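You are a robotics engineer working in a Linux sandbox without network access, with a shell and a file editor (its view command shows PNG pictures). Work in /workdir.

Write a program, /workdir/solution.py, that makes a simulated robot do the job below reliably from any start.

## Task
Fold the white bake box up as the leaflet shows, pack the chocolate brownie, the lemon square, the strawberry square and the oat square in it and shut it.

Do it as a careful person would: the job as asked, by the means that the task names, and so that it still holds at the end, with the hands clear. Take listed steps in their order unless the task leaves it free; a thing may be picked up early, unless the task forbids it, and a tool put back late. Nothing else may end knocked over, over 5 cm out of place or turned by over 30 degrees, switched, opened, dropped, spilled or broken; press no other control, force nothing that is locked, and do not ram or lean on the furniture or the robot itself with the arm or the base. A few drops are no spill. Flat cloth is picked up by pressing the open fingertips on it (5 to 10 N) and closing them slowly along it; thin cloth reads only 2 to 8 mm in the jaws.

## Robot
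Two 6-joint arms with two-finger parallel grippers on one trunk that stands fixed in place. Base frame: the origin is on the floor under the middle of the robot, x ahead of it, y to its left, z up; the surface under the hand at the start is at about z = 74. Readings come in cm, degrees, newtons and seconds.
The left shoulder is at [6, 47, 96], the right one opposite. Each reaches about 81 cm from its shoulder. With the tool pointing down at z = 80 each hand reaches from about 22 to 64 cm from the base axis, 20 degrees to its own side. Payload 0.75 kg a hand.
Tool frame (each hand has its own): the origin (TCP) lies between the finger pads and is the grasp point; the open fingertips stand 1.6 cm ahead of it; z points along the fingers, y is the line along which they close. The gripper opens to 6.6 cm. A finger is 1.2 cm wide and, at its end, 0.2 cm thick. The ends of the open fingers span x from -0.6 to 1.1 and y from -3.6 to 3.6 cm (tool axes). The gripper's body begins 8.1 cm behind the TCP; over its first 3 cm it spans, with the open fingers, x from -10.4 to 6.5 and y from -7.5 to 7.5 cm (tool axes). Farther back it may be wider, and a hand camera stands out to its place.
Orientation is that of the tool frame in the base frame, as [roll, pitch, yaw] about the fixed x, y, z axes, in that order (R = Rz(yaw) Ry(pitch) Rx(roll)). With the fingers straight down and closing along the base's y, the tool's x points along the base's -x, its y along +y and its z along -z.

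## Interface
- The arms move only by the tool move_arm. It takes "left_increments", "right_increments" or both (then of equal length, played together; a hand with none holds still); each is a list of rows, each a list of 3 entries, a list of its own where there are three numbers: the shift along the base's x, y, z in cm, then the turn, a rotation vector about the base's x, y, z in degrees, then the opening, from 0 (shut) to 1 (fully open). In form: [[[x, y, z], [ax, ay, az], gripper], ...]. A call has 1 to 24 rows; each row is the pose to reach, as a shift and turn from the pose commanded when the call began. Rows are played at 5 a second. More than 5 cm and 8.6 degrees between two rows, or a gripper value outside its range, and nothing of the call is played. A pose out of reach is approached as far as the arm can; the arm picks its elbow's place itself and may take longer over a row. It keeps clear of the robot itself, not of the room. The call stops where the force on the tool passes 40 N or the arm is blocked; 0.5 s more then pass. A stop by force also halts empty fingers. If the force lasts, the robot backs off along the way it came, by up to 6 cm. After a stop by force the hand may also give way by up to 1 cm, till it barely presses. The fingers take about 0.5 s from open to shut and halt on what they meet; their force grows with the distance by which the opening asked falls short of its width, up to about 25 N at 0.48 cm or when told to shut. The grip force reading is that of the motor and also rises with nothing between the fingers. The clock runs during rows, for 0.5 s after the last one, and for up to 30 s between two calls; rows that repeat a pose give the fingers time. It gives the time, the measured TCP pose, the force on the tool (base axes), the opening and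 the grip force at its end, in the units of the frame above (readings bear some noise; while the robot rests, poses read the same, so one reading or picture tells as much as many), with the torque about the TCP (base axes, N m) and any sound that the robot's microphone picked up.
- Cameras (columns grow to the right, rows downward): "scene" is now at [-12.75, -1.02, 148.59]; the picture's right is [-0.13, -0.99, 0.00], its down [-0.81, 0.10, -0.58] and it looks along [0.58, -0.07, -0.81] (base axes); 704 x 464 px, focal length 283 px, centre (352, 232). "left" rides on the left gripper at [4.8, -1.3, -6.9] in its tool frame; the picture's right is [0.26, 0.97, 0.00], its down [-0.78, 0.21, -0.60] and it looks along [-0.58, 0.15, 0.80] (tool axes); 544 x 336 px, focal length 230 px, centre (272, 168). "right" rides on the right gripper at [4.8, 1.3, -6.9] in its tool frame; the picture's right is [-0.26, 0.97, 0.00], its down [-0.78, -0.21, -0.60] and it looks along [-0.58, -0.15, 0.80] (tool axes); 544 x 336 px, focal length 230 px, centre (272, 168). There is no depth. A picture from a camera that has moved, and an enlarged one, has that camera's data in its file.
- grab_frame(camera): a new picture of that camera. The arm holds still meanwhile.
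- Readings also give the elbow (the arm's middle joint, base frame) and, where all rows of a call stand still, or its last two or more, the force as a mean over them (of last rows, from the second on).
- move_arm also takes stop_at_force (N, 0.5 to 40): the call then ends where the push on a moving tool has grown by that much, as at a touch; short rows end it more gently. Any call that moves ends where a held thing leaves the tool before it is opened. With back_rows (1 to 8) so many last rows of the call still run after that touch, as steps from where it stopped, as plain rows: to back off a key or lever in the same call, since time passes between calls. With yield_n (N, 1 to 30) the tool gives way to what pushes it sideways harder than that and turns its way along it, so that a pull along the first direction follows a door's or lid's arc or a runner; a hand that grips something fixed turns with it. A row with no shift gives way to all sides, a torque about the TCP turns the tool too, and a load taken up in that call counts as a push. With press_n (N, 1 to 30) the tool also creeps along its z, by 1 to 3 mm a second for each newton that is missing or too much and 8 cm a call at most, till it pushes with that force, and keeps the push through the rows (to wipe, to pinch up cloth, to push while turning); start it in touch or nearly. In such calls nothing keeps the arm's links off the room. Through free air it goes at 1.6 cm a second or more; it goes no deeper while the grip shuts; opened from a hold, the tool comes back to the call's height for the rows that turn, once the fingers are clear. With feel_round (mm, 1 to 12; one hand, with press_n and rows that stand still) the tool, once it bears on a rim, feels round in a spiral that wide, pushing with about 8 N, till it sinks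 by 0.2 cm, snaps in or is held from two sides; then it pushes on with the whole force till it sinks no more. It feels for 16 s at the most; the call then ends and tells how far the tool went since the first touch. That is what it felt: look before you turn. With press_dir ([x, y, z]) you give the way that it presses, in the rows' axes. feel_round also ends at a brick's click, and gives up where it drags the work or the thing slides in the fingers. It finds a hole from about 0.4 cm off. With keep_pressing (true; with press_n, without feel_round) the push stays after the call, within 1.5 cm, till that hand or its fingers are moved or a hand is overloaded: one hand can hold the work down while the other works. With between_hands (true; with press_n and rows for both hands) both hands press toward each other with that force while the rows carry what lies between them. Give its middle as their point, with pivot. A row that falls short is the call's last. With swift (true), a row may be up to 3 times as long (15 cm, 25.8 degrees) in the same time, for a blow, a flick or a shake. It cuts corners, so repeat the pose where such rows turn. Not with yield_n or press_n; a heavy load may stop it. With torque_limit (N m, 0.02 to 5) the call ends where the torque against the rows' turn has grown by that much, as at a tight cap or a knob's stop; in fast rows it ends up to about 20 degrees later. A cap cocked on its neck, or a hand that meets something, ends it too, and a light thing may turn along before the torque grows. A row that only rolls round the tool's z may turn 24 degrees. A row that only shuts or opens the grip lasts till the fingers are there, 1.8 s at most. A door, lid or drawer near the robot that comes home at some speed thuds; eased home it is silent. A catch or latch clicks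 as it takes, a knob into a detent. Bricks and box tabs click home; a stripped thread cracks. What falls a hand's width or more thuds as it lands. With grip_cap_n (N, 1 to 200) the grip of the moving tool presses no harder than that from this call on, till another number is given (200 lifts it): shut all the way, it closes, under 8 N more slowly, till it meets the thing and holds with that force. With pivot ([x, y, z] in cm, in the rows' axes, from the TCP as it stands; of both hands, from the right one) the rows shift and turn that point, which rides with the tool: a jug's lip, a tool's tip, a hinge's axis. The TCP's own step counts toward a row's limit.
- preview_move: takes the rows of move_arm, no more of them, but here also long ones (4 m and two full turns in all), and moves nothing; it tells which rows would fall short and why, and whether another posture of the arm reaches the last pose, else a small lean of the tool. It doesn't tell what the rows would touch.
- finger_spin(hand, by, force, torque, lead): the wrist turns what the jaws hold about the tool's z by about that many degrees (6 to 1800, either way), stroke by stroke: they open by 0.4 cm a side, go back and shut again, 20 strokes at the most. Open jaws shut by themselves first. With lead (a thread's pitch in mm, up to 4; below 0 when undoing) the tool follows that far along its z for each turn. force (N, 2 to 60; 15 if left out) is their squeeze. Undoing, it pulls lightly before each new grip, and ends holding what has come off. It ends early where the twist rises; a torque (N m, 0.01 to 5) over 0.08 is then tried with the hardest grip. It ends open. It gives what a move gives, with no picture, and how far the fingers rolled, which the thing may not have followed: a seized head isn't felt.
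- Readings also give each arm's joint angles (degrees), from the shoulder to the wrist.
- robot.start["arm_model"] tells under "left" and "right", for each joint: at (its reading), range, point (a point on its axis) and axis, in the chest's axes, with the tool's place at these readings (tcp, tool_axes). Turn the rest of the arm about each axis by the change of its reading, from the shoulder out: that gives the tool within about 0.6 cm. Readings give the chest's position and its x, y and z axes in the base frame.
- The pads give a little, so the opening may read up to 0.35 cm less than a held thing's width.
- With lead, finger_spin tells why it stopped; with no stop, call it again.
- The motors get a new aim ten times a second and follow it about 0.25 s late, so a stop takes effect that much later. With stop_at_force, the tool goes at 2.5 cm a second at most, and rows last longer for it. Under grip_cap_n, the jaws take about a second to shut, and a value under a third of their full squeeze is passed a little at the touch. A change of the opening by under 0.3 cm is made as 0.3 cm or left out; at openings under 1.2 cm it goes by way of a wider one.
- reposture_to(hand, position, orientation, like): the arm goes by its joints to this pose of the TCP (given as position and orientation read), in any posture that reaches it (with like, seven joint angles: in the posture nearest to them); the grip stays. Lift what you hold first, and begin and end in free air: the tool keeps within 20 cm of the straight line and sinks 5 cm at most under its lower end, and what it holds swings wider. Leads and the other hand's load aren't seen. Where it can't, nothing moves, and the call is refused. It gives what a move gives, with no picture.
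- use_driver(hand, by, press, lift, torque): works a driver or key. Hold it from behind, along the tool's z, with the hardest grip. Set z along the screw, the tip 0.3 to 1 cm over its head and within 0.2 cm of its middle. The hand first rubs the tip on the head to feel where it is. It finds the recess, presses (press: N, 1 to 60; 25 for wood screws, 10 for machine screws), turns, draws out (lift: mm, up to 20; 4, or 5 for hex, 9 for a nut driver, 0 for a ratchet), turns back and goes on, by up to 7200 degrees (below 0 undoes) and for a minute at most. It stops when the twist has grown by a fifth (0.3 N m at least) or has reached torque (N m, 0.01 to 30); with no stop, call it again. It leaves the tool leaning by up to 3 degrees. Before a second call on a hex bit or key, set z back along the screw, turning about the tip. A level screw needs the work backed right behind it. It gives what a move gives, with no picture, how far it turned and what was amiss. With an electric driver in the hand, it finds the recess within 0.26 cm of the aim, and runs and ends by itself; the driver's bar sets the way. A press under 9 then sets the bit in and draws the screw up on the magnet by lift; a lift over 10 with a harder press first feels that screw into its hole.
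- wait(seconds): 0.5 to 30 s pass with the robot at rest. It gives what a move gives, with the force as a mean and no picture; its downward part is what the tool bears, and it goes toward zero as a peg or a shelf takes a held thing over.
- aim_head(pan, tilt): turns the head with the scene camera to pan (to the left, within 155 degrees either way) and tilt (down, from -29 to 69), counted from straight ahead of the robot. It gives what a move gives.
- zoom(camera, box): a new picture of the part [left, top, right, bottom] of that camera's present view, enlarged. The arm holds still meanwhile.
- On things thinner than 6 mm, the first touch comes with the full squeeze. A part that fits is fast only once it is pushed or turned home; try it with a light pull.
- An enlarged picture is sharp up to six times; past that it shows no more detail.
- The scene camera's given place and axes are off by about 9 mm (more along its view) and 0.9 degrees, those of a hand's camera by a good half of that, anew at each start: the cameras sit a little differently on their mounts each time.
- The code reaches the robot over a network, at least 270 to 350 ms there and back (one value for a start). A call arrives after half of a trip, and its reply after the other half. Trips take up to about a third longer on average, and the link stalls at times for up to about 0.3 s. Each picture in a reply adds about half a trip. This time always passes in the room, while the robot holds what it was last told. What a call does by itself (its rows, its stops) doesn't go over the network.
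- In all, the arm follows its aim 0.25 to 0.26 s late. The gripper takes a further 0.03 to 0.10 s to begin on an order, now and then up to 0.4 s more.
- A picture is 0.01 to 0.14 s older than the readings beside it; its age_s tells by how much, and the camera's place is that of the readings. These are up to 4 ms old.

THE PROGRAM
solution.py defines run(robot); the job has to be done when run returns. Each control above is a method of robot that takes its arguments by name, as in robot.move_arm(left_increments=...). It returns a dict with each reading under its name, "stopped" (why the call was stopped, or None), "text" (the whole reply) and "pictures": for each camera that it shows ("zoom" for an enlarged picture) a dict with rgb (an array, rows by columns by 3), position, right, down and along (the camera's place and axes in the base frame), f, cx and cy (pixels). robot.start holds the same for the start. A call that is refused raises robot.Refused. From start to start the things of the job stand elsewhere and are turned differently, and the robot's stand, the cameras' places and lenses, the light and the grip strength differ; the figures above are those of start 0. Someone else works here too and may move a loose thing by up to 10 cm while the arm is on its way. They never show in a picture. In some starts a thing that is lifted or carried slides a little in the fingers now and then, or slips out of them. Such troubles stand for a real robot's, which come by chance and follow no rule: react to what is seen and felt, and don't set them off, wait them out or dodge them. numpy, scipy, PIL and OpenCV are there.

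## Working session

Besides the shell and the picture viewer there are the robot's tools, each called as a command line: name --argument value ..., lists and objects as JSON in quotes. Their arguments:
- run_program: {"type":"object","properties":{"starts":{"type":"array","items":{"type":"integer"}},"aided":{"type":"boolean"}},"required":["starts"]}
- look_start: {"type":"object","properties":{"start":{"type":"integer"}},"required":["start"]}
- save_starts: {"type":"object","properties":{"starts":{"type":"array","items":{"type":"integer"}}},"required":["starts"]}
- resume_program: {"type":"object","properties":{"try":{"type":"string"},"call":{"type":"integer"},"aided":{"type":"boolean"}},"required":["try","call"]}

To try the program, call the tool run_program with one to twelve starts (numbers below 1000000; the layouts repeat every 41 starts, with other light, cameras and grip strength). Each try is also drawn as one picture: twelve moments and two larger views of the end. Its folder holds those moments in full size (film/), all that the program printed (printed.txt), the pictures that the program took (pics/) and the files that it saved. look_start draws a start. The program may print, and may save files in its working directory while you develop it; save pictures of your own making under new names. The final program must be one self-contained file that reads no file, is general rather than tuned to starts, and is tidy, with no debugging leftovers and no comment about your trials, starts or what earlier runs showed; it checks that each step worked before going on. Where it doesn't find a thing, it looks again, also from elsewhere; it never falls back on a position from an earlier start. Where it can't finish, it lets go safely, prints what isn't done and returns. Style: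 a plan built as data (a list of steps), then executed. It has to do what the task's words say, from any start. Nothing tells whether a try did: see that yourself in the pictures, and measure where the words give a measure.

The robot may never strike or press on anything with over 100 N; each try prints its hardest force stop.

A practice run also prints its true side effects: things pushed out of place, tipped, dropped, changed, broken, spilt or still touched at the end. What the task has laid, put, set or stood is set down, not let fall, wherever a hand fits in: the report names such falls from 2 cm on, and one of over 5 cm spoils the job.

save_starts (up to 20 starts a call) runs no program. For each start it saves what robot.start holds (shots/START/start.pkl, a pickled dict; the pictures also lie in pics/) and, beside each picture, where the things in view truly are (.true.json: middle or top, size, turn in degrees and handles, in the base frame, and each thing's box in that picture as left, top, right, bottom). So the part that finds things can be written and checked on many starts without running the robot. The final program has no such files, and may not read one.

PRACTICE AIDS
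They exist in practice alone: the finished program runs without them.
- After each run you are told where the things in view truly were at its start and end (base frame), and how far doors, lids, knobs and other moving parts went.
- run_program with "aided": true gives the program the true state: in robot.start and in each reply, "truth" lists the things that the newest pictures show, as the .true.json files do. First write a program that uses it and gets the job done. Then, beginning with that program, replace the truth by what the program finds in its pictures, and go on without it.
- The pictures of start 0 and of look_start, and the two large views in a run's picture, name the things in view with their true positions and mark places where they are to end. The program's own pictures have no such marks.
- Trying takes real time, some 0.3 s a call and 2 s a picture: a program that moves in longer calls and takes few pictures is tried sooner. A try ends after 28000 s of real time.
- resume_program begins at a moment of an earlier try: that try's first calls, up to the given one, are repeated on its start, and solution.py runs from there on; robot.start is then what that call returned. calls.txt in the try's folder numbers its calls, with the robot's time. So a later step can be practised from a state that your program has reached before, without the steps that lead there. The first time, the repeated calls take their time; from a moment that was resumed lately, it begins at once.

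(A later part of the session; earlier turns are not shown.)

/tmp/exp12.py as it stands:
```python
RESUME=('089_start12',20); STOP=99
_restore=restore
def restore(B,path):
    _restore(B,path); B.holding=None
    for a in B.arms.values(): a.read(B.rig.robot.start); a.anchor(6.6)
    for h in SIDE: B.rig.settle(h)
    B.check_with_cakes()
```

```bash
cd /workdir && cat src/g_lid.py
```

```text
# --------------------------------------------------------------------------
# The back wall and the lid
# --------------------------------------------------------------------------

TUCKED_IN = [{"back wall": 87.5, "lid": lid, "lid flap": 178 - lid} for lid in (93, 87, 82, 77)]
SPRUNG_OPEN = {"back wall": 42, "lid": 50, "lid flap": 50}


def from_behind(bench, lean):
    return leaning(bench.way(0, 1), lean) @ pointing_down(bench.way(0, 1))


def on_flap(bench, lid, depth):
    """The shut fingers at the foot of the flap, that much deeper than touching it."""
    flap = bench.sight.fold("lid flap")
    beyond = (0.7 * cosine(flap) + CARD / 2) / sine(flap) + 0.15 - depth
    tip = bench.on("lid", PANELS["lid flap"].crease + [0, beyond, 0.7], {"back wall": 0, "lid": lid})[0]
    return Pose(tip, from_behind(bench, 51), 0.0)


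def on_back(bench, name, radius, wall, lid, lean=51):
    """The shut fingers on the outside of the back wall or the lid."""
    spot = (0, PANELS[name].crease[1] + radius)
    pose = touching(bench, name, spot, {"back wall": wall, "lid": lid}, from_behind(bench, lean), 0)
    return pose.shifted(UP * max(0.0, TABLE + 0.7 - pose.tip[2]))


def on_hinge(bench, wall, force):
    """The shut fingers in the corner under the lid's hinge, pushing along the back wall."""
    tip, axes = bench.on("back wall", PANELS["lid"].crease + [0, 0.3, 0.4], {"back wall": wall})
    return Pose(tip, from_behind(bench, 51), 0.0, push=-force * axes[:, 1])


def on_front(bench):
    """The right hand's fingertips on top of the front wall."""
    return Pose(bench.at(0, FRONT + 0.8, 5.6), leaning(bench.way(0, -1), 40) @ pointing_down(bench.way(1, 0)))


def hold_front_wall(bench):
    bench.hold_down("right", on_front(bench), 15)


def scoop_lid(bench, _):
    """Lift the lid by its flap until it is past upright, and let it back gently."""
    start = max(0.0, bench.sight.fold("lid"))
    before = on_flap(bench, start, -3.2)
    bench.approach("left", before.shifted(UP * 5))
    bench.expect_folding("lid", 100, ["back wall", "lid flap"])
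    bench.move("left", before, hold=2)
    bench.home_in("left", 0.3)
    arc = [on_flap(bench, lid, 0.65) for lid in (*np.linspace(start, 100, 11), *range(90, 39, -10))]
    bench.move("left", *arc, on_flap(bench, 36, -2.5), step=1.5)


def raise_back_wall(bench, _):
    """Slide down the lid to its hinge, lift that off the table, then push the back wall upright."""
    sight, wall = bench.sight, max(0.0, bench.sight.fold("back wall"))
    under = [on_back(bench, "lid", 13, wall, lid, 70) for lid in np.linspace(sight.fold("lid") - 19, 80 - wall, 5)]
    down = [on_back(bench, "lid", radius, wall, lid - wall, lean) for radius, lid, lean in ((8, 80, 60), (4, 78, 52), (1.6, 76, 51))]
    under = [pose.above(TABLE + 5.6) for pose in under]
    bench.approach("left", under[0].shifted(bench.way(0, 5)), 8)
    bench.expect_folding("back wall", 45, ["lid"])
    bench.move("left", *under, *down, on_hinge(bench, wall, 0).shifted(bench.way(0, 0.8)), step=1.5, hold=2)
    bench.home_in("left")
    lift = [on_hinge(bench, angle, 9) for angle in np.linspace(wall, 38, 7)]
    bench.move("left", on_hinge(bench, wall, 9), hold=3)
    bench.move("left", *lift, lift[-1], lift[-2], lift[-3], on_hinge(bench, 14, 4), step=0.5)
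    bench.move("left", on_back(bench, "back wall", 3.8, 14, 50).shifted(bench.way(0, 3.5)), step=1)
    sight.expect_fold("lid", 55, 8)
    if bench.look() and sight.fold("back wall") < 7:
        raise Trouble("the back wall stayed down")
    bench.expect_folding("back wall", 90, ["lid", "lid flap"])
    push = [on_back(bench, "back wall", 3.8, angle, 50) for angle in range(18, 91, 12)]
    bench.move("left", *push, *push[:0:-1], push[1].shifted(bench.way(0, 8) + UP * 2), step=1.5)


def at_front(bench, y, z):
    """The right hand's open fingers side by side, their foremost corners at a place over or before the box."""
    R = leaning(bench.way(0, -1), 38) @ pointing_down(bench.way(1, 0))
    return Pose(bench.at(0, y - 0.6 * cosine(38), z - 0.6 * sine(38)), R)


def under_flap(bench, slope, flap):
    """The same with the flap's edge on their upper sides, where the lid and the flap point in these directions."""
    panel, folds = PANELS["lid flap"], {"back wall": 88, "lid": slope - 88, "lid flap": flap - slope}
    _, y, z = bench.within(bench.on("lid flap", panel.crease + panel.out * panel.length - UP * CARD / 2, folds)[0])
    return at_front(bench, y + 0.55, max(z - 0.9, 6.2))


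def astride(bench, wall, lean, gap=FULL_GAP):
    """The left hand with its lower fingertip on the back wall."""
    tip = bench.on("back wall", PANELS["back wall"].crease + [0, 3.5, -CARD / 2], {"back wall": wall})[0]
    return Pose(tip, from_behind(bench, lean), gap, 1, push=0.11 * max(0, wall - 40) * bench.way(0, -1))


def bowing(bench, lid):
    """The same, bowed so far that the upper fingertip holds the lid at an angle."""
    return astride(bench, 89, 90 - lid + np.degrees(np.arcsin(1.75 * sine(lid) / FULL_GAP)))


def shutting_ease(bench):
    return min(bench.ease("left", on_flap(bench, 0, -3.2), on_flap(bench, 100, 0), on_hinge(bench, 0, 0),
                          astride(bench, 70, 66), bowing(bench, 72), bowing(bench, 98)),
               bench.ease("right", on_front(bench), at_front(bench, -6.6, 6.4), at_front(bench, -14, 7)))


def bring_lid_over(bench):
    """The left hand brings the back wall up and the lid half way down, while the right one stops the box."""
    stop, wall = at_front(bench, FRONT - 0.15, 4.2), min(bench.sight.fold("back wall") - 6, 50)
    bench.approach("right", stop.shifted(bench.way(0, -1.5) + UP * 4), 9)
    bench.move("right", stop.shifted(bench.way(0, -1.5)), stop, hold=2)
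    bench.home_in("right")
    first = on_back(bench, "back wall", 3.5, wall, 50)
    bench.approach("left", first.shifted(bench.way(0, 9) + UP * 3), 5)
    bench.move("left", first.shifted(bench.way(0, 2)), hold=2)
    bench.home_in("left", 0.3)
    bench.move("left", first, on_back(bench, "back wall", 3.5, wall + 16, 50, 56), astride(bench, 66, 60, 0.0),
               astride(bench, 70, 64, 0.0), step=1.5)
    bench.move("left", astride(bench, 70, 66), astride(bench, 80, 62), astride(bench, 89, 56), bowing(bench, 60),
               bowing(bench, 66), step=1.5, spin=4, jaw=1)
    bench.move("right", at_front(bench, -12, 4.5), at_front(bench, -12.5, 9), hold=2)


def shut_lid(bench, _):
    """The right hand carries the flap's edge in over the front wall, and the left one bows the lid down.

    The edge clings to the fingers, and slips off them only while they slide along it as the jaws close.
    """
    sight = bench.sight
    bring_lid_over(bench)
    bows = {lid: bowing(bench, lid) for lid in (72, 76, 80, 84, 87, 91, 95)}
    sight.expect_place(sight.place + bench.way(0, -0.4), 0.3)
    for name, angle, spread in (("back wall", 89, 2), ("lid", 64, 4), ("lid flap", sight.fold("lid flap"), 4)):
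        sight.expect_fold(name, angle, spread)
    bench.look()
    slope, push = sight.fold("back wall") + sight.fold("lid"), 5 * bench.way(0, 1)
    arc = [under_flap(bench, slope, flap) for flap in np.linspace(slope + sight.fold("lid flap"), 250, 5)]
    bench.move("right", arc[0].shifted(bench.way(0, -1.3)), hold=2)
    bench.home_in("right")
    bench.move("right", *[pose.but(push=push) for pose in arc], step=0.8)
    for lid, y, gap in ((72, -6.7, 6.6), (76, -6.8, 5.0), (80, -6.95, 3.5), (84, -7.15, 2.4), (87, -7.3, 1.3)):
        tucking = at_front(bench, y, 6.3).but(gap=gap, push=push)
        bench.rig.move({"left": [bows[lid]], "right": [tucking]}, spin=2, step=0.5, jaw=0.4)
    bench.move("right", *[at_front(bench, y, z).but(gap=gap) for y, z in ((-8.4, 6.7), (-14, 7))], step=1)
    bench.move("left", bows[91], bows[95], spin=2, hold=2)
    off = bows[95].but(push=np.zeros(3))
    bench.move("left", off.shifted(bench.way(0, 0.6) + UP * 0.6), off.shifted(bench.way(0, 2) + UP * 3), step=0.5)


def press_lid(bench, _):
    """Press a lid whose flap is in, but that stands ajar, with a fingertip."""
    spot = bench.on("lid", PANELS["lid flap"].crease + [0, -2, -CARD / 2])[0]
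    pose = Pose(spot, leaning(bench.way(0, 1), 15) @ pointing_down(bench.way(1, 0)), 0.0)
    bench.approach("left", pose.shifted(UP * 3))
    bench.move("left", pose.but(tip=bench.at(0, -5.7, 5.3), push=-6 * UP), step=0.6, hold=3)
    bench.move("left", pose.shifted(UP * 3), step=0.6)


def covered(bench, shot):
    """Whether a shot shows white card where the cakes lie."""
    return sum(coloured(top_tint(bench.sight, shot, bench.white[None], cake)) for cake in bench.cakes.values()) < 2


def check_lid(bench):
    """See whether the lid has sprung open again, or else how far down it lies."""
    bench.clear_view()
    sight, shot = bench.sight, bench.box_shot()

    def fit(folds):
        with bench.supposing(sight.place, folds):
            return np.nansum(sight.evidence(shot, sight.rough_fit(shot, sight.x)) - 0.4)

    folds, spread = (max(TUCKED_IN, key=fit), 0.5) if covered(bench, shot) else (SPRUNG_OPEN, 8)
    for name, angle in folds.items():
        sight.expect_fold(name, angle, spread)
    bench.check()
```

```bash
cd /workdir && cp /tmp/exp12.py /workdir/exp12.py.txt; cat src/z_plan.py src/h_pack.py src/dev.py; cat mock.py
```

```text
# --------------------------------------------------------------------------
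# The plan
# --------------------------------------------------------------------------

@dataclass
class Step:
    """An action is repeated until what is then seen reaches the aim; after the last try, the least will do."""
    name: str
    act: Callable           # takes the bench and the number of the try
    measure: Callable
    aim: float
    least: float
    tries: int
    place: Callable = None  # where the box is to stand
    hold: Callable = None   # how the right hand holds it down
    look: Callable = Bench.check


def folded(*names):
    """The measure that adds up these creases' angles."""
    return lambda bench: sum(map(bench.sight.fold, names))


def lever(name, goal, crease=None, panel=None):
    return partial(stroke, crease=crease or name, panel=panel or name, goal=goal, gives=name)


def make_plan():
    sides = ["right side", "left side"]
    ears = [("left back ear", 174, 87), ("right back ear", 174, 87),
            ("left front ear", 162, 79), ("right front ear", 162, 79)]
    return [
        Step("find the flat box", survey, lambda bench: len(bench.white), 3, 3, 4),
        Step("find the cakes", lambda bench, _: bench.find_cakes(), lambda bench: len(bench.cakes), 4, 4, 3),
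        *[Step(f"crease the {name}", lever(name, 95), folded(name), 34, 25, 14, place_for_sides) for name in sides],
        *[Step(f"stand the {name} up", partial(sweep, name=name), folded(name), 81, 77, 6, place_for_sides,
               hold_inner_wall) for name in sides],
        *[Step(f"turn the {name} in", partial(fold_ear, name=name, goal=goal), folded(name), aim, aim - 4, 8,
               place_for_sides, hold_inner_wall) for name, goal, aim in ears],
        Step("crease the inner wall", lever("inner wall", 170, "wall top", "inner wall"), folded("inner wall"),
             82, 76, 20, place_for_inner_wall),
        Step("raise the front wall", lever("front wall", 97, "front wall", "wall top"), folded("front wall"),
             42, 36, 14, place_for_inner_wall),
        *[Step(f"square the {name}", partial(square_up, name=name), folded(name), 82, 70, 1, place_for_inner_wall)
          for name in sides],
        Step("roll the inner wall into its slots", roll_front, folded(*LATCHED), 260, 260, 6, place_for_rolling),
        *[Step(f"turn the {name} in", lever(name, 178), folded(name), 93, 89, 20, place_for_wings)
          for name in ("left lid wing", "right lid wing")],
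        Step("turn the lid flap in", lever("lid flap", 107), folded("lid flap"), 51, 45, 14, place_for_wings),
        Step("crease the lid", scoop_lid, folded("lid"), 36, 30, 5, place_for_packing, hold_front_wall),
        Step("raise the back wall", raise_back_wall, folded("back wall"), 30, 24, 5, None, hold_front_wall),
        Step("pack the cakes", pack_cake, cakes_packed, 4, 4, 14, look=Bench.check_with_cakes),
        Step("shut the lid", shut_lid, folded("back wall", "lid"), 168, 163, 5, look=check_lid),
        Step("press the lid home", press_lid, folded("back wall", "lid"), 177, 173, 2, look=check_lid),
    ]


def perform(bench, step):
    before = -np.inf
    for attempt in range(step.tries):
        if step.measure(bench) >= step.aim:
            return
        stuck, before = step.measure(bench) < before + 1, step.measure(bench)
        try:
            if step.place:
                bring(bench, step.place(bench), closely=stuck)
            bench.hold_with(step.hold)
            step.act(bench, attempt)
        except Trouble as trouble:
            print(f"{step.name}: {trouble}")
            bench.back_off()
        step.look(bench)
    if step.measure(bench) < step.least:
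        raise Trouble("its tries are used up")


def run(robot):
    bench, steps = Bench(robot), make_plan()
    for k, step in enumerate(steps):
        try:
            perform(bench, step)
        except Trouble as trouble:
            print(f"Stopped at '{step.name}': {trouble}. Not done: {'; '.join(rest.name for rest in steps[k:])}.")
            bench.back_off()
            return
    print("The box is folded, packed and shut.")


# --------------------------------------------------------------------------
# Packing
# --------------------------------------------------------------------------

SLOTS = [(3.1, 3.3), (-3.1, 3.3), (3.1, -2.9), (-3.1, -2.9)]
LEANS = [s * lean for lean in (1, 12, 20, 26, 31, 36, 41) for s in (-1, 1)]
CAKE_GRIP, SNUG, LOOSE = 3.0, CAKE_WIDTH - 0.7, CAKE_WIDTH + 0.5


@dataclass(order=True)
class Way:
    """How a cake gets from one place to another: the same hand and lean at both keep it level."""
    merit: float
    hand: str
    lean: float
    closing_there: float
    closing_here: float


def cake_grip(middle, closing, lean, gap=FULL_GAP):
    """The fingers on two sides of a cake, leaning about the line along which they close."""
    R = turn(heading(closing), lean) @ pointing_down(heading(closing))
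    return Pose(middle + 0.8 * R[:, 2] * [1, 1, 0] + UP * (0.45 + 0.6 * sine(abs(lean)) - CAKE_HEIGHT / 2), R, gap)


def grips(bench, cake, gap, neighbours):
    """For each hand and lean, how well the hand gets at a cake in a place, and along which bearing best."""
    def merit(hand, pose):
        over = pose.shifted(UP * 6)
        ease = bench.ease(hand, pose, over)
        if ease < 0:
            return ease
        return min(ease, 2 * bench.clearance(hand, pose, fingers=True), 0.7 * bench.clearance(hand, over),
                   *(0.5 + 2 * neighbour.gap_to(finger_points(pose)).min() for neighbour in neighbours))

    return {(hand, lean): max((merit(hand, cake_grip(cake.middle, cake.yaw + k, lean, gap)), cake.yaw + k)
                              for k in range(0, 360, 90)) for hand in SIDE for lean in LEANS}


def best_way(there, here):
    return max(Way(min(there[key][0], here[key][0]) - abs(key[1]) / 300, *key, there[key][1], here[key][1]) for key in there)


def in_slot(bench, slot):
    return Cake(bench.at(*slot, CARD + CAKE_HEIGHT / 2), bench.sight.place[2])


def in_tray(bench, cake):
    return outside(cake.outline(), bench.sight.place, 8.3).max() < 0


def cakes_packed(bench):
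    return sum(in_tray(bench, cake) for cake in bench.cakes.values())


def packing_ways(bench):
    """For each cake that is not yet in a slot, the slot that it is best given and the way there."""
    slots, loose = [in_slot(bench, slot) for slot in SLOTS], []
    for cake in bench.cakes.values():
        taken = [slot for slot in slots if outside(cake.outline(), slot.place, CAKE_WIDTH / 2).max() < 0.8]
        slots = [slot for slot in slots if slot not in taken]
        loose += [] if taken else [cake]
    taking = [grips(bench, cake, FULL_GAP, bench.beside(cake)) for cake in loose]
    laying = [grips(bench, slot, LOOSE, [cake for cake in bench.cakes.values() if cake not in loose]) for slot in slots]
    ways = [[best_way(there, here) for here in laying] for there in taking]
    order = max(permutations(range(len(slots)), len(loose)),
                key=lambda order: sum(np.sqrt(max(row[k].merit, 0)) for row, k in zip(ways, order)))
    return [(cake, slots[k], row[k]) for cake, row, k in zip(loose, ways, order)]


def relays(bench, cake, slot):
    """The ways to free spots on the slate from which a cake can get to its slot, best first."""
    there, here, options = grips(bench, cake, FULL_GAP, bench.beside(cake)), grips(bench, slot, LOOSE, []), []
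    for along in range(-12, 13, 3):
        spot = Cake(np.array([*placed(np.array([0, along]), bench.slate), TABLE + SLATE_HEIGHT + CAKE_HEIGHT / 2]), bench.slate[2])
        if all(np.linalg.norm(spot.middle - other.middle) > 7 for other in bench.cakes.values()):
            between = grips(bench, spot, FULL_GAP, bench.beside(cake))
            way = best_way(there, between)
            options.append((cake, spot, replace(way, merit=min(way.merit, best_way(between, here).merit))))
    return sorted((option for option in options if option[2].merit > 0), key=lambda option: option[2], reverse=True)


@cache
def place_for_packing(bench):
    def merit(place):
        with bench.supposing(place, {"back wall": 38, "lid": 50}):
            ease = shutting_ease(bench)
            return ease if ease < 0.2 else min(ease, 0.6) + sum(np.sqrt(max(way.merit, 0)) for _, _, way in packing_ways(bench))

    return max((bench.clear_of_slate((max(x, bench.near_edge + 8.5), y, 0), ((-9, -10.5), (9, 0)))
                for x in (31, 35, 39) for y in (4, 8)), key=merit)


def holds_cake(bench, hand):
    """Whether the jaws are closed and either press on something or, by the hand's camera, have a cake between them."""
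    arm = bench.arms[hand]
    between = Cake(arm.now().backed(0.8).tip)
    return arm.width < CAKE_WIDTH + 0.2 and (
        arm.grip > 1.2 or coloured(top_tint(bench.sight, bench.rig.shot(hand), bench.white[hand], between)))


def take_cake(bench, cake, way):
    """Look at a cake from above and again from close by, grip it lightly and lift it."""
    hand = way.hand

    def see_cake(near, within):
        seen = fit_cake(bench.sight, bench.rig.shot(hand), bench.white[hand], near.middle, within + 0.6)
        if seen.fit < FAINT_FIT or np.linalg.norm(seen.middle - near.middle) > within:
            raise Trouble("a cake is not where it was")
        return seen

    bench.travel(hand, cake_grip(cake.middle, way.closing_there, way.lean).shifted(UP * 7))
    seen = see_cake(cake, 1.8)
    pose = cake_grip(seen.middle, way.closing_there + (seen.yaw - way.closing_there + 45) % 90 - 45, way.lean)
    bench.move(hand, pose.shifted(UP * 2.4), hold=2)
    bench.home_in(hand)
    see_cake(seen, 0.6)
    bench.move(hand, pose, step=1.2, hold=2)
    bench.home_in(hand, 0.25)
    bench.move(hand, pose.but(gap=LOOSE + 0.2), hold=0)
    bench.move(hand, pose.but(gap=SNUG), hold=4, grip_cap_n=CAKE_GRIP)
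    if not holds_cake(bench, hand):
        raise Trouble("the grip missed a cake")
    higher = UP * (bench.arms[hand].now().tip - pose.tip)[2]
    bench.move(hand, pose.but(gap=SNUG).shifted(UP * 1.5), step=1)
    return pose.but(gap=LOOSE), higher


def carry(bench, hand, goal):
    """Take a cake low over the other cakes and the box's walls, turning early or late as suits the arm."""
    start, under = bench.arms[hand].wanted, goal.tip[2] - bench.base_height(goal.tip)

    def raised(pose):
        return pose.above(under + np.interp(outside(pose.tip, bench.sight.place, 8.8), [8, 13], [6.3, 4.0]))

    if bench.arms[hand].adrift:
        bench.move(hand, raised(start))
        bench.rig.settle(hand)
    turns = bench.by_joints(hand, raised(start), raised(goal))
    paths = [[raised(pose.but(tip=start.tip + (goal.tip - start.tip) * share))
              for pose, share in zip(turns, np.linspace(0, 1, len(turns)) ** pace)] for pace in (1, 0.4, 2.5)]
    bench.move(hand, *max(paths, key=lambda path: min(5, slack(hand, *path))), step=4, hold=2)


def clear_of_lid(bench, hand, pose):
    """The pose, moved toward the box's front so that the hand can rise past the open lid."""
    def merit(moved):
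        rising = [moved.shifted(UP * height) for height in (0, 5, 10, 15)]
        return min(4, slack(hand, *rising), *(bench.clearance(hand, each, fingers=True) for each in rising))

    return max((pose.shifted(bench.way(0, -shift)) for shift in range(0, 11, 2)), key=merit)


def lay_cake(bench, hand, pose):
    """Carry a cake to a place and set it down."""
    held = pose.but(gap=SNUG).shifted(UP * 0.2)
    carry(bench, hand, held)
    if bench.base_height(pose.tip) == CARD:
        bench.confirm()
    bench.home_in(hand, 0.3)
    if not holds_cake(bench, hand):
        raise Trouble("a cake has slipped out")
    bench.move(hand, held.shifted(UP * 2.3), step=1.5, hold=2)
    bench.home_in(hand)
    bench.move(hand, held, step=0.8, hold=2)
    bench.home_in(hand)
    bench.move(hand, held.but(gap=pose.gap), hold=3)
    bench.move(hand, pose.shifted(UP * 2), pose.shifted(UP * 6), clear_of_lid(bench, hand, pose.shifted(UP * 7)), step=2)


def pack_cake(bench, _):
    """Move the first cake that has a way to a free slot there, or else move one nearer on the slate."""
    ways = packing_ways(bench)
    free = [(cake, slot, way) for cake, slot, way in ways
            if all(other.gap_to(slot.outline()).min() > 0.2 for other in bench.beside(cake))]
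    moves = [move for move in free if move[2].merit > 0] \
        or [move for cake, slot, _ in free for move in relays(bench, cake, slot)]
    if not moves:
        raise Trouble("no hand can take a cake to the box")
    cake, goal, way = moves[0]
    taken, higher = take_cake(bench, cake, way)
    try:
        lay_cake(bench, way.hand, cake_grip(goal.middle + higher, way.closing_here, way.lean, LOOSE))
        cake.middle = goal.middle
    except Trouble:
        if holds_cake(bench, way.hand):
            lay_cake(bench, way.hand, taken.shifted(higher))
        raise
import pickle, builtins, os, time, traceback
np.set_printoptions(precision=2,suppress=True,linewidth=170)
MOCK=os.getcwd()=='/tmp/mock'
_log=open('log.txt','w'); _det=open('detail.txt','w')
def det(*a): builtins.print(*a,file=_det,flush=True)
def log(*a): builtins.print(*a,file=_log,flush=True); det('#',*a)
def print(*a): builtins.print(*a); log('PRINT',*a)
class Spy:
    def __init__(s,robot,n=0): s.r=robot; s.n=n; s.start=robot.start; s.Refused=robot.Refused; s.truth={}; s.age={}; s.note(robot.start)
    def note(s,r):
        for t in r.get('truth',[]): k=t['name'].replace('white bake box','').strip() or 'box'; s.truth[k]=t; s.age[k]=s.n
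    def __getattr__(s,k):
        def f(**a):
            r=getattr(s.r,k)(**a); s.n+=k!='preview_move'; s.note(r)
            ex=[l for l in r['text'].split('\n') if not l.startswith(('time','left_','right_','chest','head','left joints','right joints','stops so far'))]
            if ex and k not in('grab_frame','zoom'): (det if 'held thing' in ex[0] and len(ex)==1 else log)('  !!',s.n,' '.join(ex)[:110])
            return r
        return f
AB=lambda k:''.join(w[0] for w in k.split()) if k!='lid' else k
def tangles(B): return {k:t['now'] for k,t in B.rig.robot.truth.items() if 'now' in t}
def boxerr(B):
    b=B.rig.robot.truth.get('box')
    return ' box %s%s'%(','.join('%.1f'%x for x in np.r_[b['centre'][:2],b['yaw']]-B.sight.place),' z%.1f t%d'%(b['centre'][2],b['tilt']) if b['tilt'] or b['centre'][2]>74.25 else '') if b else ''
def state(B,tag,hands):
    s=''
    for h in hands:
        a=B.arms[h]; n=a.now(a.wanted.side); RB=B.axes()
        f=lambda v,p:','.join('%.*f'%(p,x) for x in v); s+=' %s %s e %s w%.2f g%.0f F%s'%(h[0].upper(),f((n.tip-B.at(0,0))@RB,1),f((n.tcp-a.wanted.tcp)@RB,1),a.width,a.grip,f(a.force@RB,0))
    now={AB(k):round(v) for k,v in tangles(B).items()}; old=DEV.get('old',{}); DEV['old']=now
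    det(B.rig.robot.n,tag+s+boxerr(B),' '.join('%s=%d'%(k,v) for k,v in now.items() if v!=old.get(k,0)))
DEV={}
def save(B,name):
    r=B.rig.robot
    D=dict(B={k:v for k,v in vars(B).items() if k not in('rig','sight','arms','overview','cakes','holding')},holding=B.holding and B.holding.__name__,cakes={k:vars(c) for k,c in B.cakes.items()},sight=vars(B.sight),arms={h:{k:(vars(v) if k=='wanted' else v) for k,v in vars(a).items() if k!='sight'} for h,a in B.arms.items()},overview=vars(B.overview),n=r.n,truth=r.truth)
    os.makedirs('ck',exist_ok=True); pickle.dump(D,open('ck/%s.pkl'%name,'wb'))
def restore(B,path):
    D=pickle.load(open('/workdir/runs/'+path+'.pkl','rb')); vars(B).update(D['B']); vars(B.sight).update(D['sight'])
    B.holding=D['holding'] and globals()[D['holding']]; B.cakes={k:Cake(**c) for k,c in D['cakes'].items()}
    for h,a in D['arms'].items(): vars(B.arms[h]).update(a); B.arms[h].wanted=Pose(**a['wanted'])
    B.overview=Shot.__new__(Shot); vars(B.overview).update(D['overview']); B.rig.robot.n=D['n']; B.rig.robot.truth={**D['truth'],**B.rig.robot.truth}
def keep(B,shot,tag,x,P):
    if MOCK: return
    os.makedirs('keep',exist_ok=True)
    d={k:v for k,v in vars(shot).items() if k not in('card','blocked','rgb')}; d['png']=cv2.imencode('.png',shot.rgb)[1]
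    pickle.dump(dict(shot=d,x=x,P=P,after=B.sight.x.copy(),truth=dict(B.rig.robot.truth),white=B.white),open('keep/%04d_%s.pkl'%(B.rig.robot.n,tag),'wb'))
def patch(cls,name):
    def deco(f):
        old=getattr(cls,name); setattr(cls,name,lambda *a,**k:f(old,*a,**k))
    return deco
@patch(Rig,'move')
def _(old,s,paths,**k):
    import sys; fr=sys._getframe(2)
    while fr.f_code.co_name in('move','<lambda>','_'): fr=fr.f_back
    try: return old(s,paths,**k)
    finally: state(DEV['B'],fr.f_code.co_name,SIDE if fr.f_code.co_name in('roll_front','press_tabs_home') else paths)
@patch(Sight,'see')
def _(old,S,shot):
    if 'B' not in DEV: return old(S,shot)
    B=DEV['B']; x,P=S.x.copy(),S.P.copy(); doubt=S.doubtful; ok=old(S,shot); keep(B,shot,shot.hand or 'see',x,P)
    if shot.hand: det('see',shot.hand,ok); return ok
    T=tangles(B); r=B.rig.robot; out=[]
    for k,name in enumerate(PANELS):
        t=T.get(name); fresh=t is not None and r.age.get(name,-9)>=r.n-1; e=S.folds[k]
        if doubt[k] and abs(e-DEV.get(name,0))>1.5 or abs(e-DEV.get(name,0))>3 or fresh and abs(t-e)>3: out.append('%s=%.0f'%(AB(name),e)+('(%.0f%s)'%(t,'' if fresh else '?') if t is not None and abs(t-e)>2 else '')); DEV[name]=e
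    log(' ',r.n,'see %.2f'%(S.agreement(shot,S.x) if not MOCK else 1) if ok else 'SEE FAILED',('at %.1f,%.1f,%.0f'%tuple(S.place) if np.abs(S.place-DEV.get('at',0)).max()>.6 else '')+boxerr(B),*out); DEV['at']=S.place
    return ok
@patch(Bench,'find_cakes')
def _(old,B):
    try: old(B)
    finally:
        keep(B,B.overview,'cakes',B.sight.x.copy(),B.sight.P.copy()); T=B.rig.robot.truth
        log('  cakes',' '.join('%s %.1f,%.1f,%.0f f%.2f'%(k[:3],*(B.within(c.middle)[:2] if in_tray(B,c) else c.middle[:2]),c.yaw,c.fit)+(' (%.1f,%.1f)'%tuple((T[k]['centre']-c.middle)[:2]) if k in T else '') for k,c in B.cakes.items()),'slate',B.slate,'edge',B.near_edge)
_perform=perform
def perform(B,step):
    k=DEV['k']=DEV.get('k',-1)+1
    if k==0:
        B.rig.robot=Spy(B.rig.robot); DEV['B']=B; DEV['t']=time.time()
        if RESUME: restore(B,'%s/ck/%02d'%RESUME)
    if RESUME and k<RESUME[1]: return
    if k>=STOP: raise SystemExit
    if B.overview: save(B,'%02d'%k)
    log('== %d %s call %d t%d'%(k,step.name,B.rig.robot.n,time.time()-DEV['t']))
    _perform(B,step)
_run=run
def run(robot):
    try: _run(robot)
    except SystemExit: save(DEV['B'],'%02d'%DEV['k']); log('== stop',DEV['k'],'call',DEV['B'].rig.robot.n)
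    except Exception:
        log('CRASH',' | '.join(l.strip()[-100:] for l in traceback.format_exc().split('\n') if 'File' in l or not l.startswith(' '))[-600:])
        if MOCK: raise
    log('end call',DEV['B'].rig.robot.n,'t%d'%(time.time()-DEV['t']))
RESUME=None; STOP=99
"""kinematic dry run of the whole plan: python3 mock.py start"""
import sys,glob,json
from ld import *
n=int(sys.argv[1]); T=layout(n); LIM={}
def flag(kind,v):
    k=(M.DEV['k'],kind)
    if v<min(0,LIM.get(k,9)):
        fr=sys._getframe(1)
        while fr.f_code.co_name in('move','<lambda>','_','play','act','call','f','move_arm','<listcomp>'): fr=fr.f_back
        WHO[k]=fr.f_code.co_name+'<'+fr.f_back.f_code.co_name+(str(np.degrees(RB.q[kind.split()[0]]).round()) if 'joint' in kind else '')
    LIM[k]=min(LIM.get(k,9),v)
WHO={}
class Robot:
    class Refused(Exception): pass
    def __init__(s):
        s.start=pickle.load(open(f'/workdir/shots/{n}/start.pkl','rb')); s.start.pop('truth',0); S=Sight(); s.arms={h:Arm(h,S,s.start) for h in SIDE}
        s.pose={h:forward(h,a.q_read) for h,a in s.arms.items()}; s.q={h:a.q_read for h,a in s.arms.items()}; s.g={h:1 for h in SIDE}
    def reply(s):
        r=dict(stopped=None,text='time')
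        for h,(p,R) in s.pose.items():
            q=s.q[h]=inverse(h,p,R,s.q[h])
            r.update({h+'_position':list(p),h+'_orientation':list(Rotation.from_matrix(R).as_euler('xyz',degrees=True)),h+'_joint angles':list(np.degrees(np.insert(q,2,0))),h+'_width':s.g[h]*6.6,h+'_gripper_force':9,h+'_ft_force':[0,0,18],h+'_torque':[0,0,0]})
        return r
    def move_arm(s,**k):
        B=M.DEV['B']
        for h in SIDE:
            rows=k.get(h+'_increments')
            if rows:
                assert len(rows)<=24; p,R=s.pose[h]
                for d,a,g in rows:
                    s.pose[h]=(p+d,rotation(np.radians(a))@R); s.g[h]=g; q=s.q[h]=inverse(h,*s.pose[h],s.q[h])
                    flag(h+' joint',np.degrees(min(*(q-JOINT_LOW),*(JOINT_HIGH-q)))); flag(h+' reach',.05-np.linalg.norm(forward(h,q)[0]-s.pose[h][0]))
        r=s.reply()
        for h,a in B.arms.items():
            if h+'_increments' in k:
                p,R=forward(h,a.q_wanted)
                r.update({h+'_position':list(p),h+'_orientation':list(Rotation.from_matrix(R).as_euler('xyz',degrees=True)),h+'_width':4.3 if a.wanted.gap==SNUG else a.wanted.opening})
        if k.get('grip_cap_n')==6: r['text']+='\nheard: click, click'
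        return r
    def reposture_to(s,hand,position,orientation,like=None): s.pose[hand]=(np.array(position),Rotation.from_euler('xyz',orientation,degrees=True).as_matrix()); return s.reply()
    def aim_head(s,**k): return s.reply()
    def grab_frame(s,camera): return dict(text='',pictures={camera:s.start['pictures'][camera]})
    def zoom(s,camera,box): return dict(text='',pictures={'zoom':s.start['pictures']['scene']})
@patch(Arm,'command_for')
def _(old,arm,po):
    c=old(arm,po); B=M.DEV['B']; h=arm.hand; k=M.DEV['k']
    if k>1:
        flag(h+' room',B.room(h,po)+2); flag(h+' headroom',B.headroom(h,po))
        if k not in(18,19,21): flag(h+' box',B.clearance(h,po,[M.DEV.get('moving','')]))
        a,b=(arm_spheres(x,y.q_wanted,y.wanted.opening) for x,y in B.arms.items()); flag('apart',(np.linalg.norm(a[:,None,:3]-b[:,:3],axis=2)-a[:,None,3]-b[:,3]).min())
        pts=finger_points(po); flag(h+' slate',np.maximum(outside(pts,B.slate,SLATE_HALF),pts[:,2]-75.2).min()-.2*(k!=20))
        if k!=20: flag(h+' cake',min(c.gap_to(pts).min() for c in B.cakes.values())-.5)
        if {'travel','carry'}&{sys._getframe(i).f_code.co_name for i in range(2,8)}: flag(h+' travel',B.clearance(h,po,fingers=True)-.2)
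    return c
CAKES={k:Cake(np.array(T[k]['centre']),T[k]['yaw'],.8) for k in TINTS}
def survey(B,_):
    b=T['white bake box']; B.sight.expect_place([*b['centre'][:2],b['yaw']],.1); B.white=dict.fromkeys(['left','right',None]); B.overview=B.rig.shot()
    sl=T['slate board']; B.slate=np.array([*sl['centre'][:2],sl['yaw']])
    B.near_edge={3:29.5}.get(n,17); B.far_edge=max(LEAFLET_FOOT,B.corners()[:,0].max()-5)
M.survey=survey
Bench.find_cakes=lambda B:setattr(B,'cakes',dict(CAKES))
Sight.evidence=lambda S,shot,x:np.ones(50)
Sight.block_arms=lambda S,shot:None
def look(B):
    S=B.sight
    for k,v in M.DEV.pop('ends',{}).items(): S.expect_fold(k,v,.1)
    S.expect_place(S.place,.1); S.doubt(PANELS,.1); return True
Bench.look=look
M.covered=lambda B,s:True
Bench.confirm=lambda B:None
@patch(Bench,'expect_folding')
def _(old,B,name,goal,nb):
    a=B.sight.fold(name); M.DEV['moving']=name; M.DEV.setdefault('ends',{})[name]=max(a,min(a+50,springs_back_to(goal)-{'back wall':7}.get(name,0),{'left side':84,'right side':84}.get(name,99))); old(B,name,goal,nb)
M.fit_cake=lambda S,shot,w,middle,reach:min(CAKES.values(),key=lambda c:np.linalg.norm(c.middle-middle))
tk,ly=M.take_cake,M.lay_cake
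def take(B,cake,way): M.DEV['cake']=[k for k,c in CAKES.items() if c is cake][0]; log('  take',M.DEV['cake'],way); PK.append('%s%s%d:%.2f'%(M.DEV['cake'][0],way.hand[0].upper(),way.lean,way.merit)); return tk(B,cake,way)
def lay(B,h,pose):
    ly(B,h,pose); m=pose.tip-.8*pose.R[:,2]*[1,1,0]; m[2]=74+B.base_height(m)+1; CAKES[M.DEV['cake']]=Cake(m,bearing(pose.R[:,1]),.8)
M.take_cake,M.lay_cake=take,lay; PK=[]; PL=[]
br=M.bring
def bring_(B,goal,closely):
    t='%.0f,%.0f,%.0f'%tuple(goal)
    if t not in PL[-1:]: PL.append(t)
    br(B,goal,closely)
M.bring=bring_
RB=Robot(); M.run(RB); sys.stdout.write('%d %s | %s | %s\n'%(n,' '.join(PL),' '.join(PK),'; '.join('%d %s %.1f %s'%(*k,v,WHO[k]) for k,v in LIM.items() if v<0)))
```

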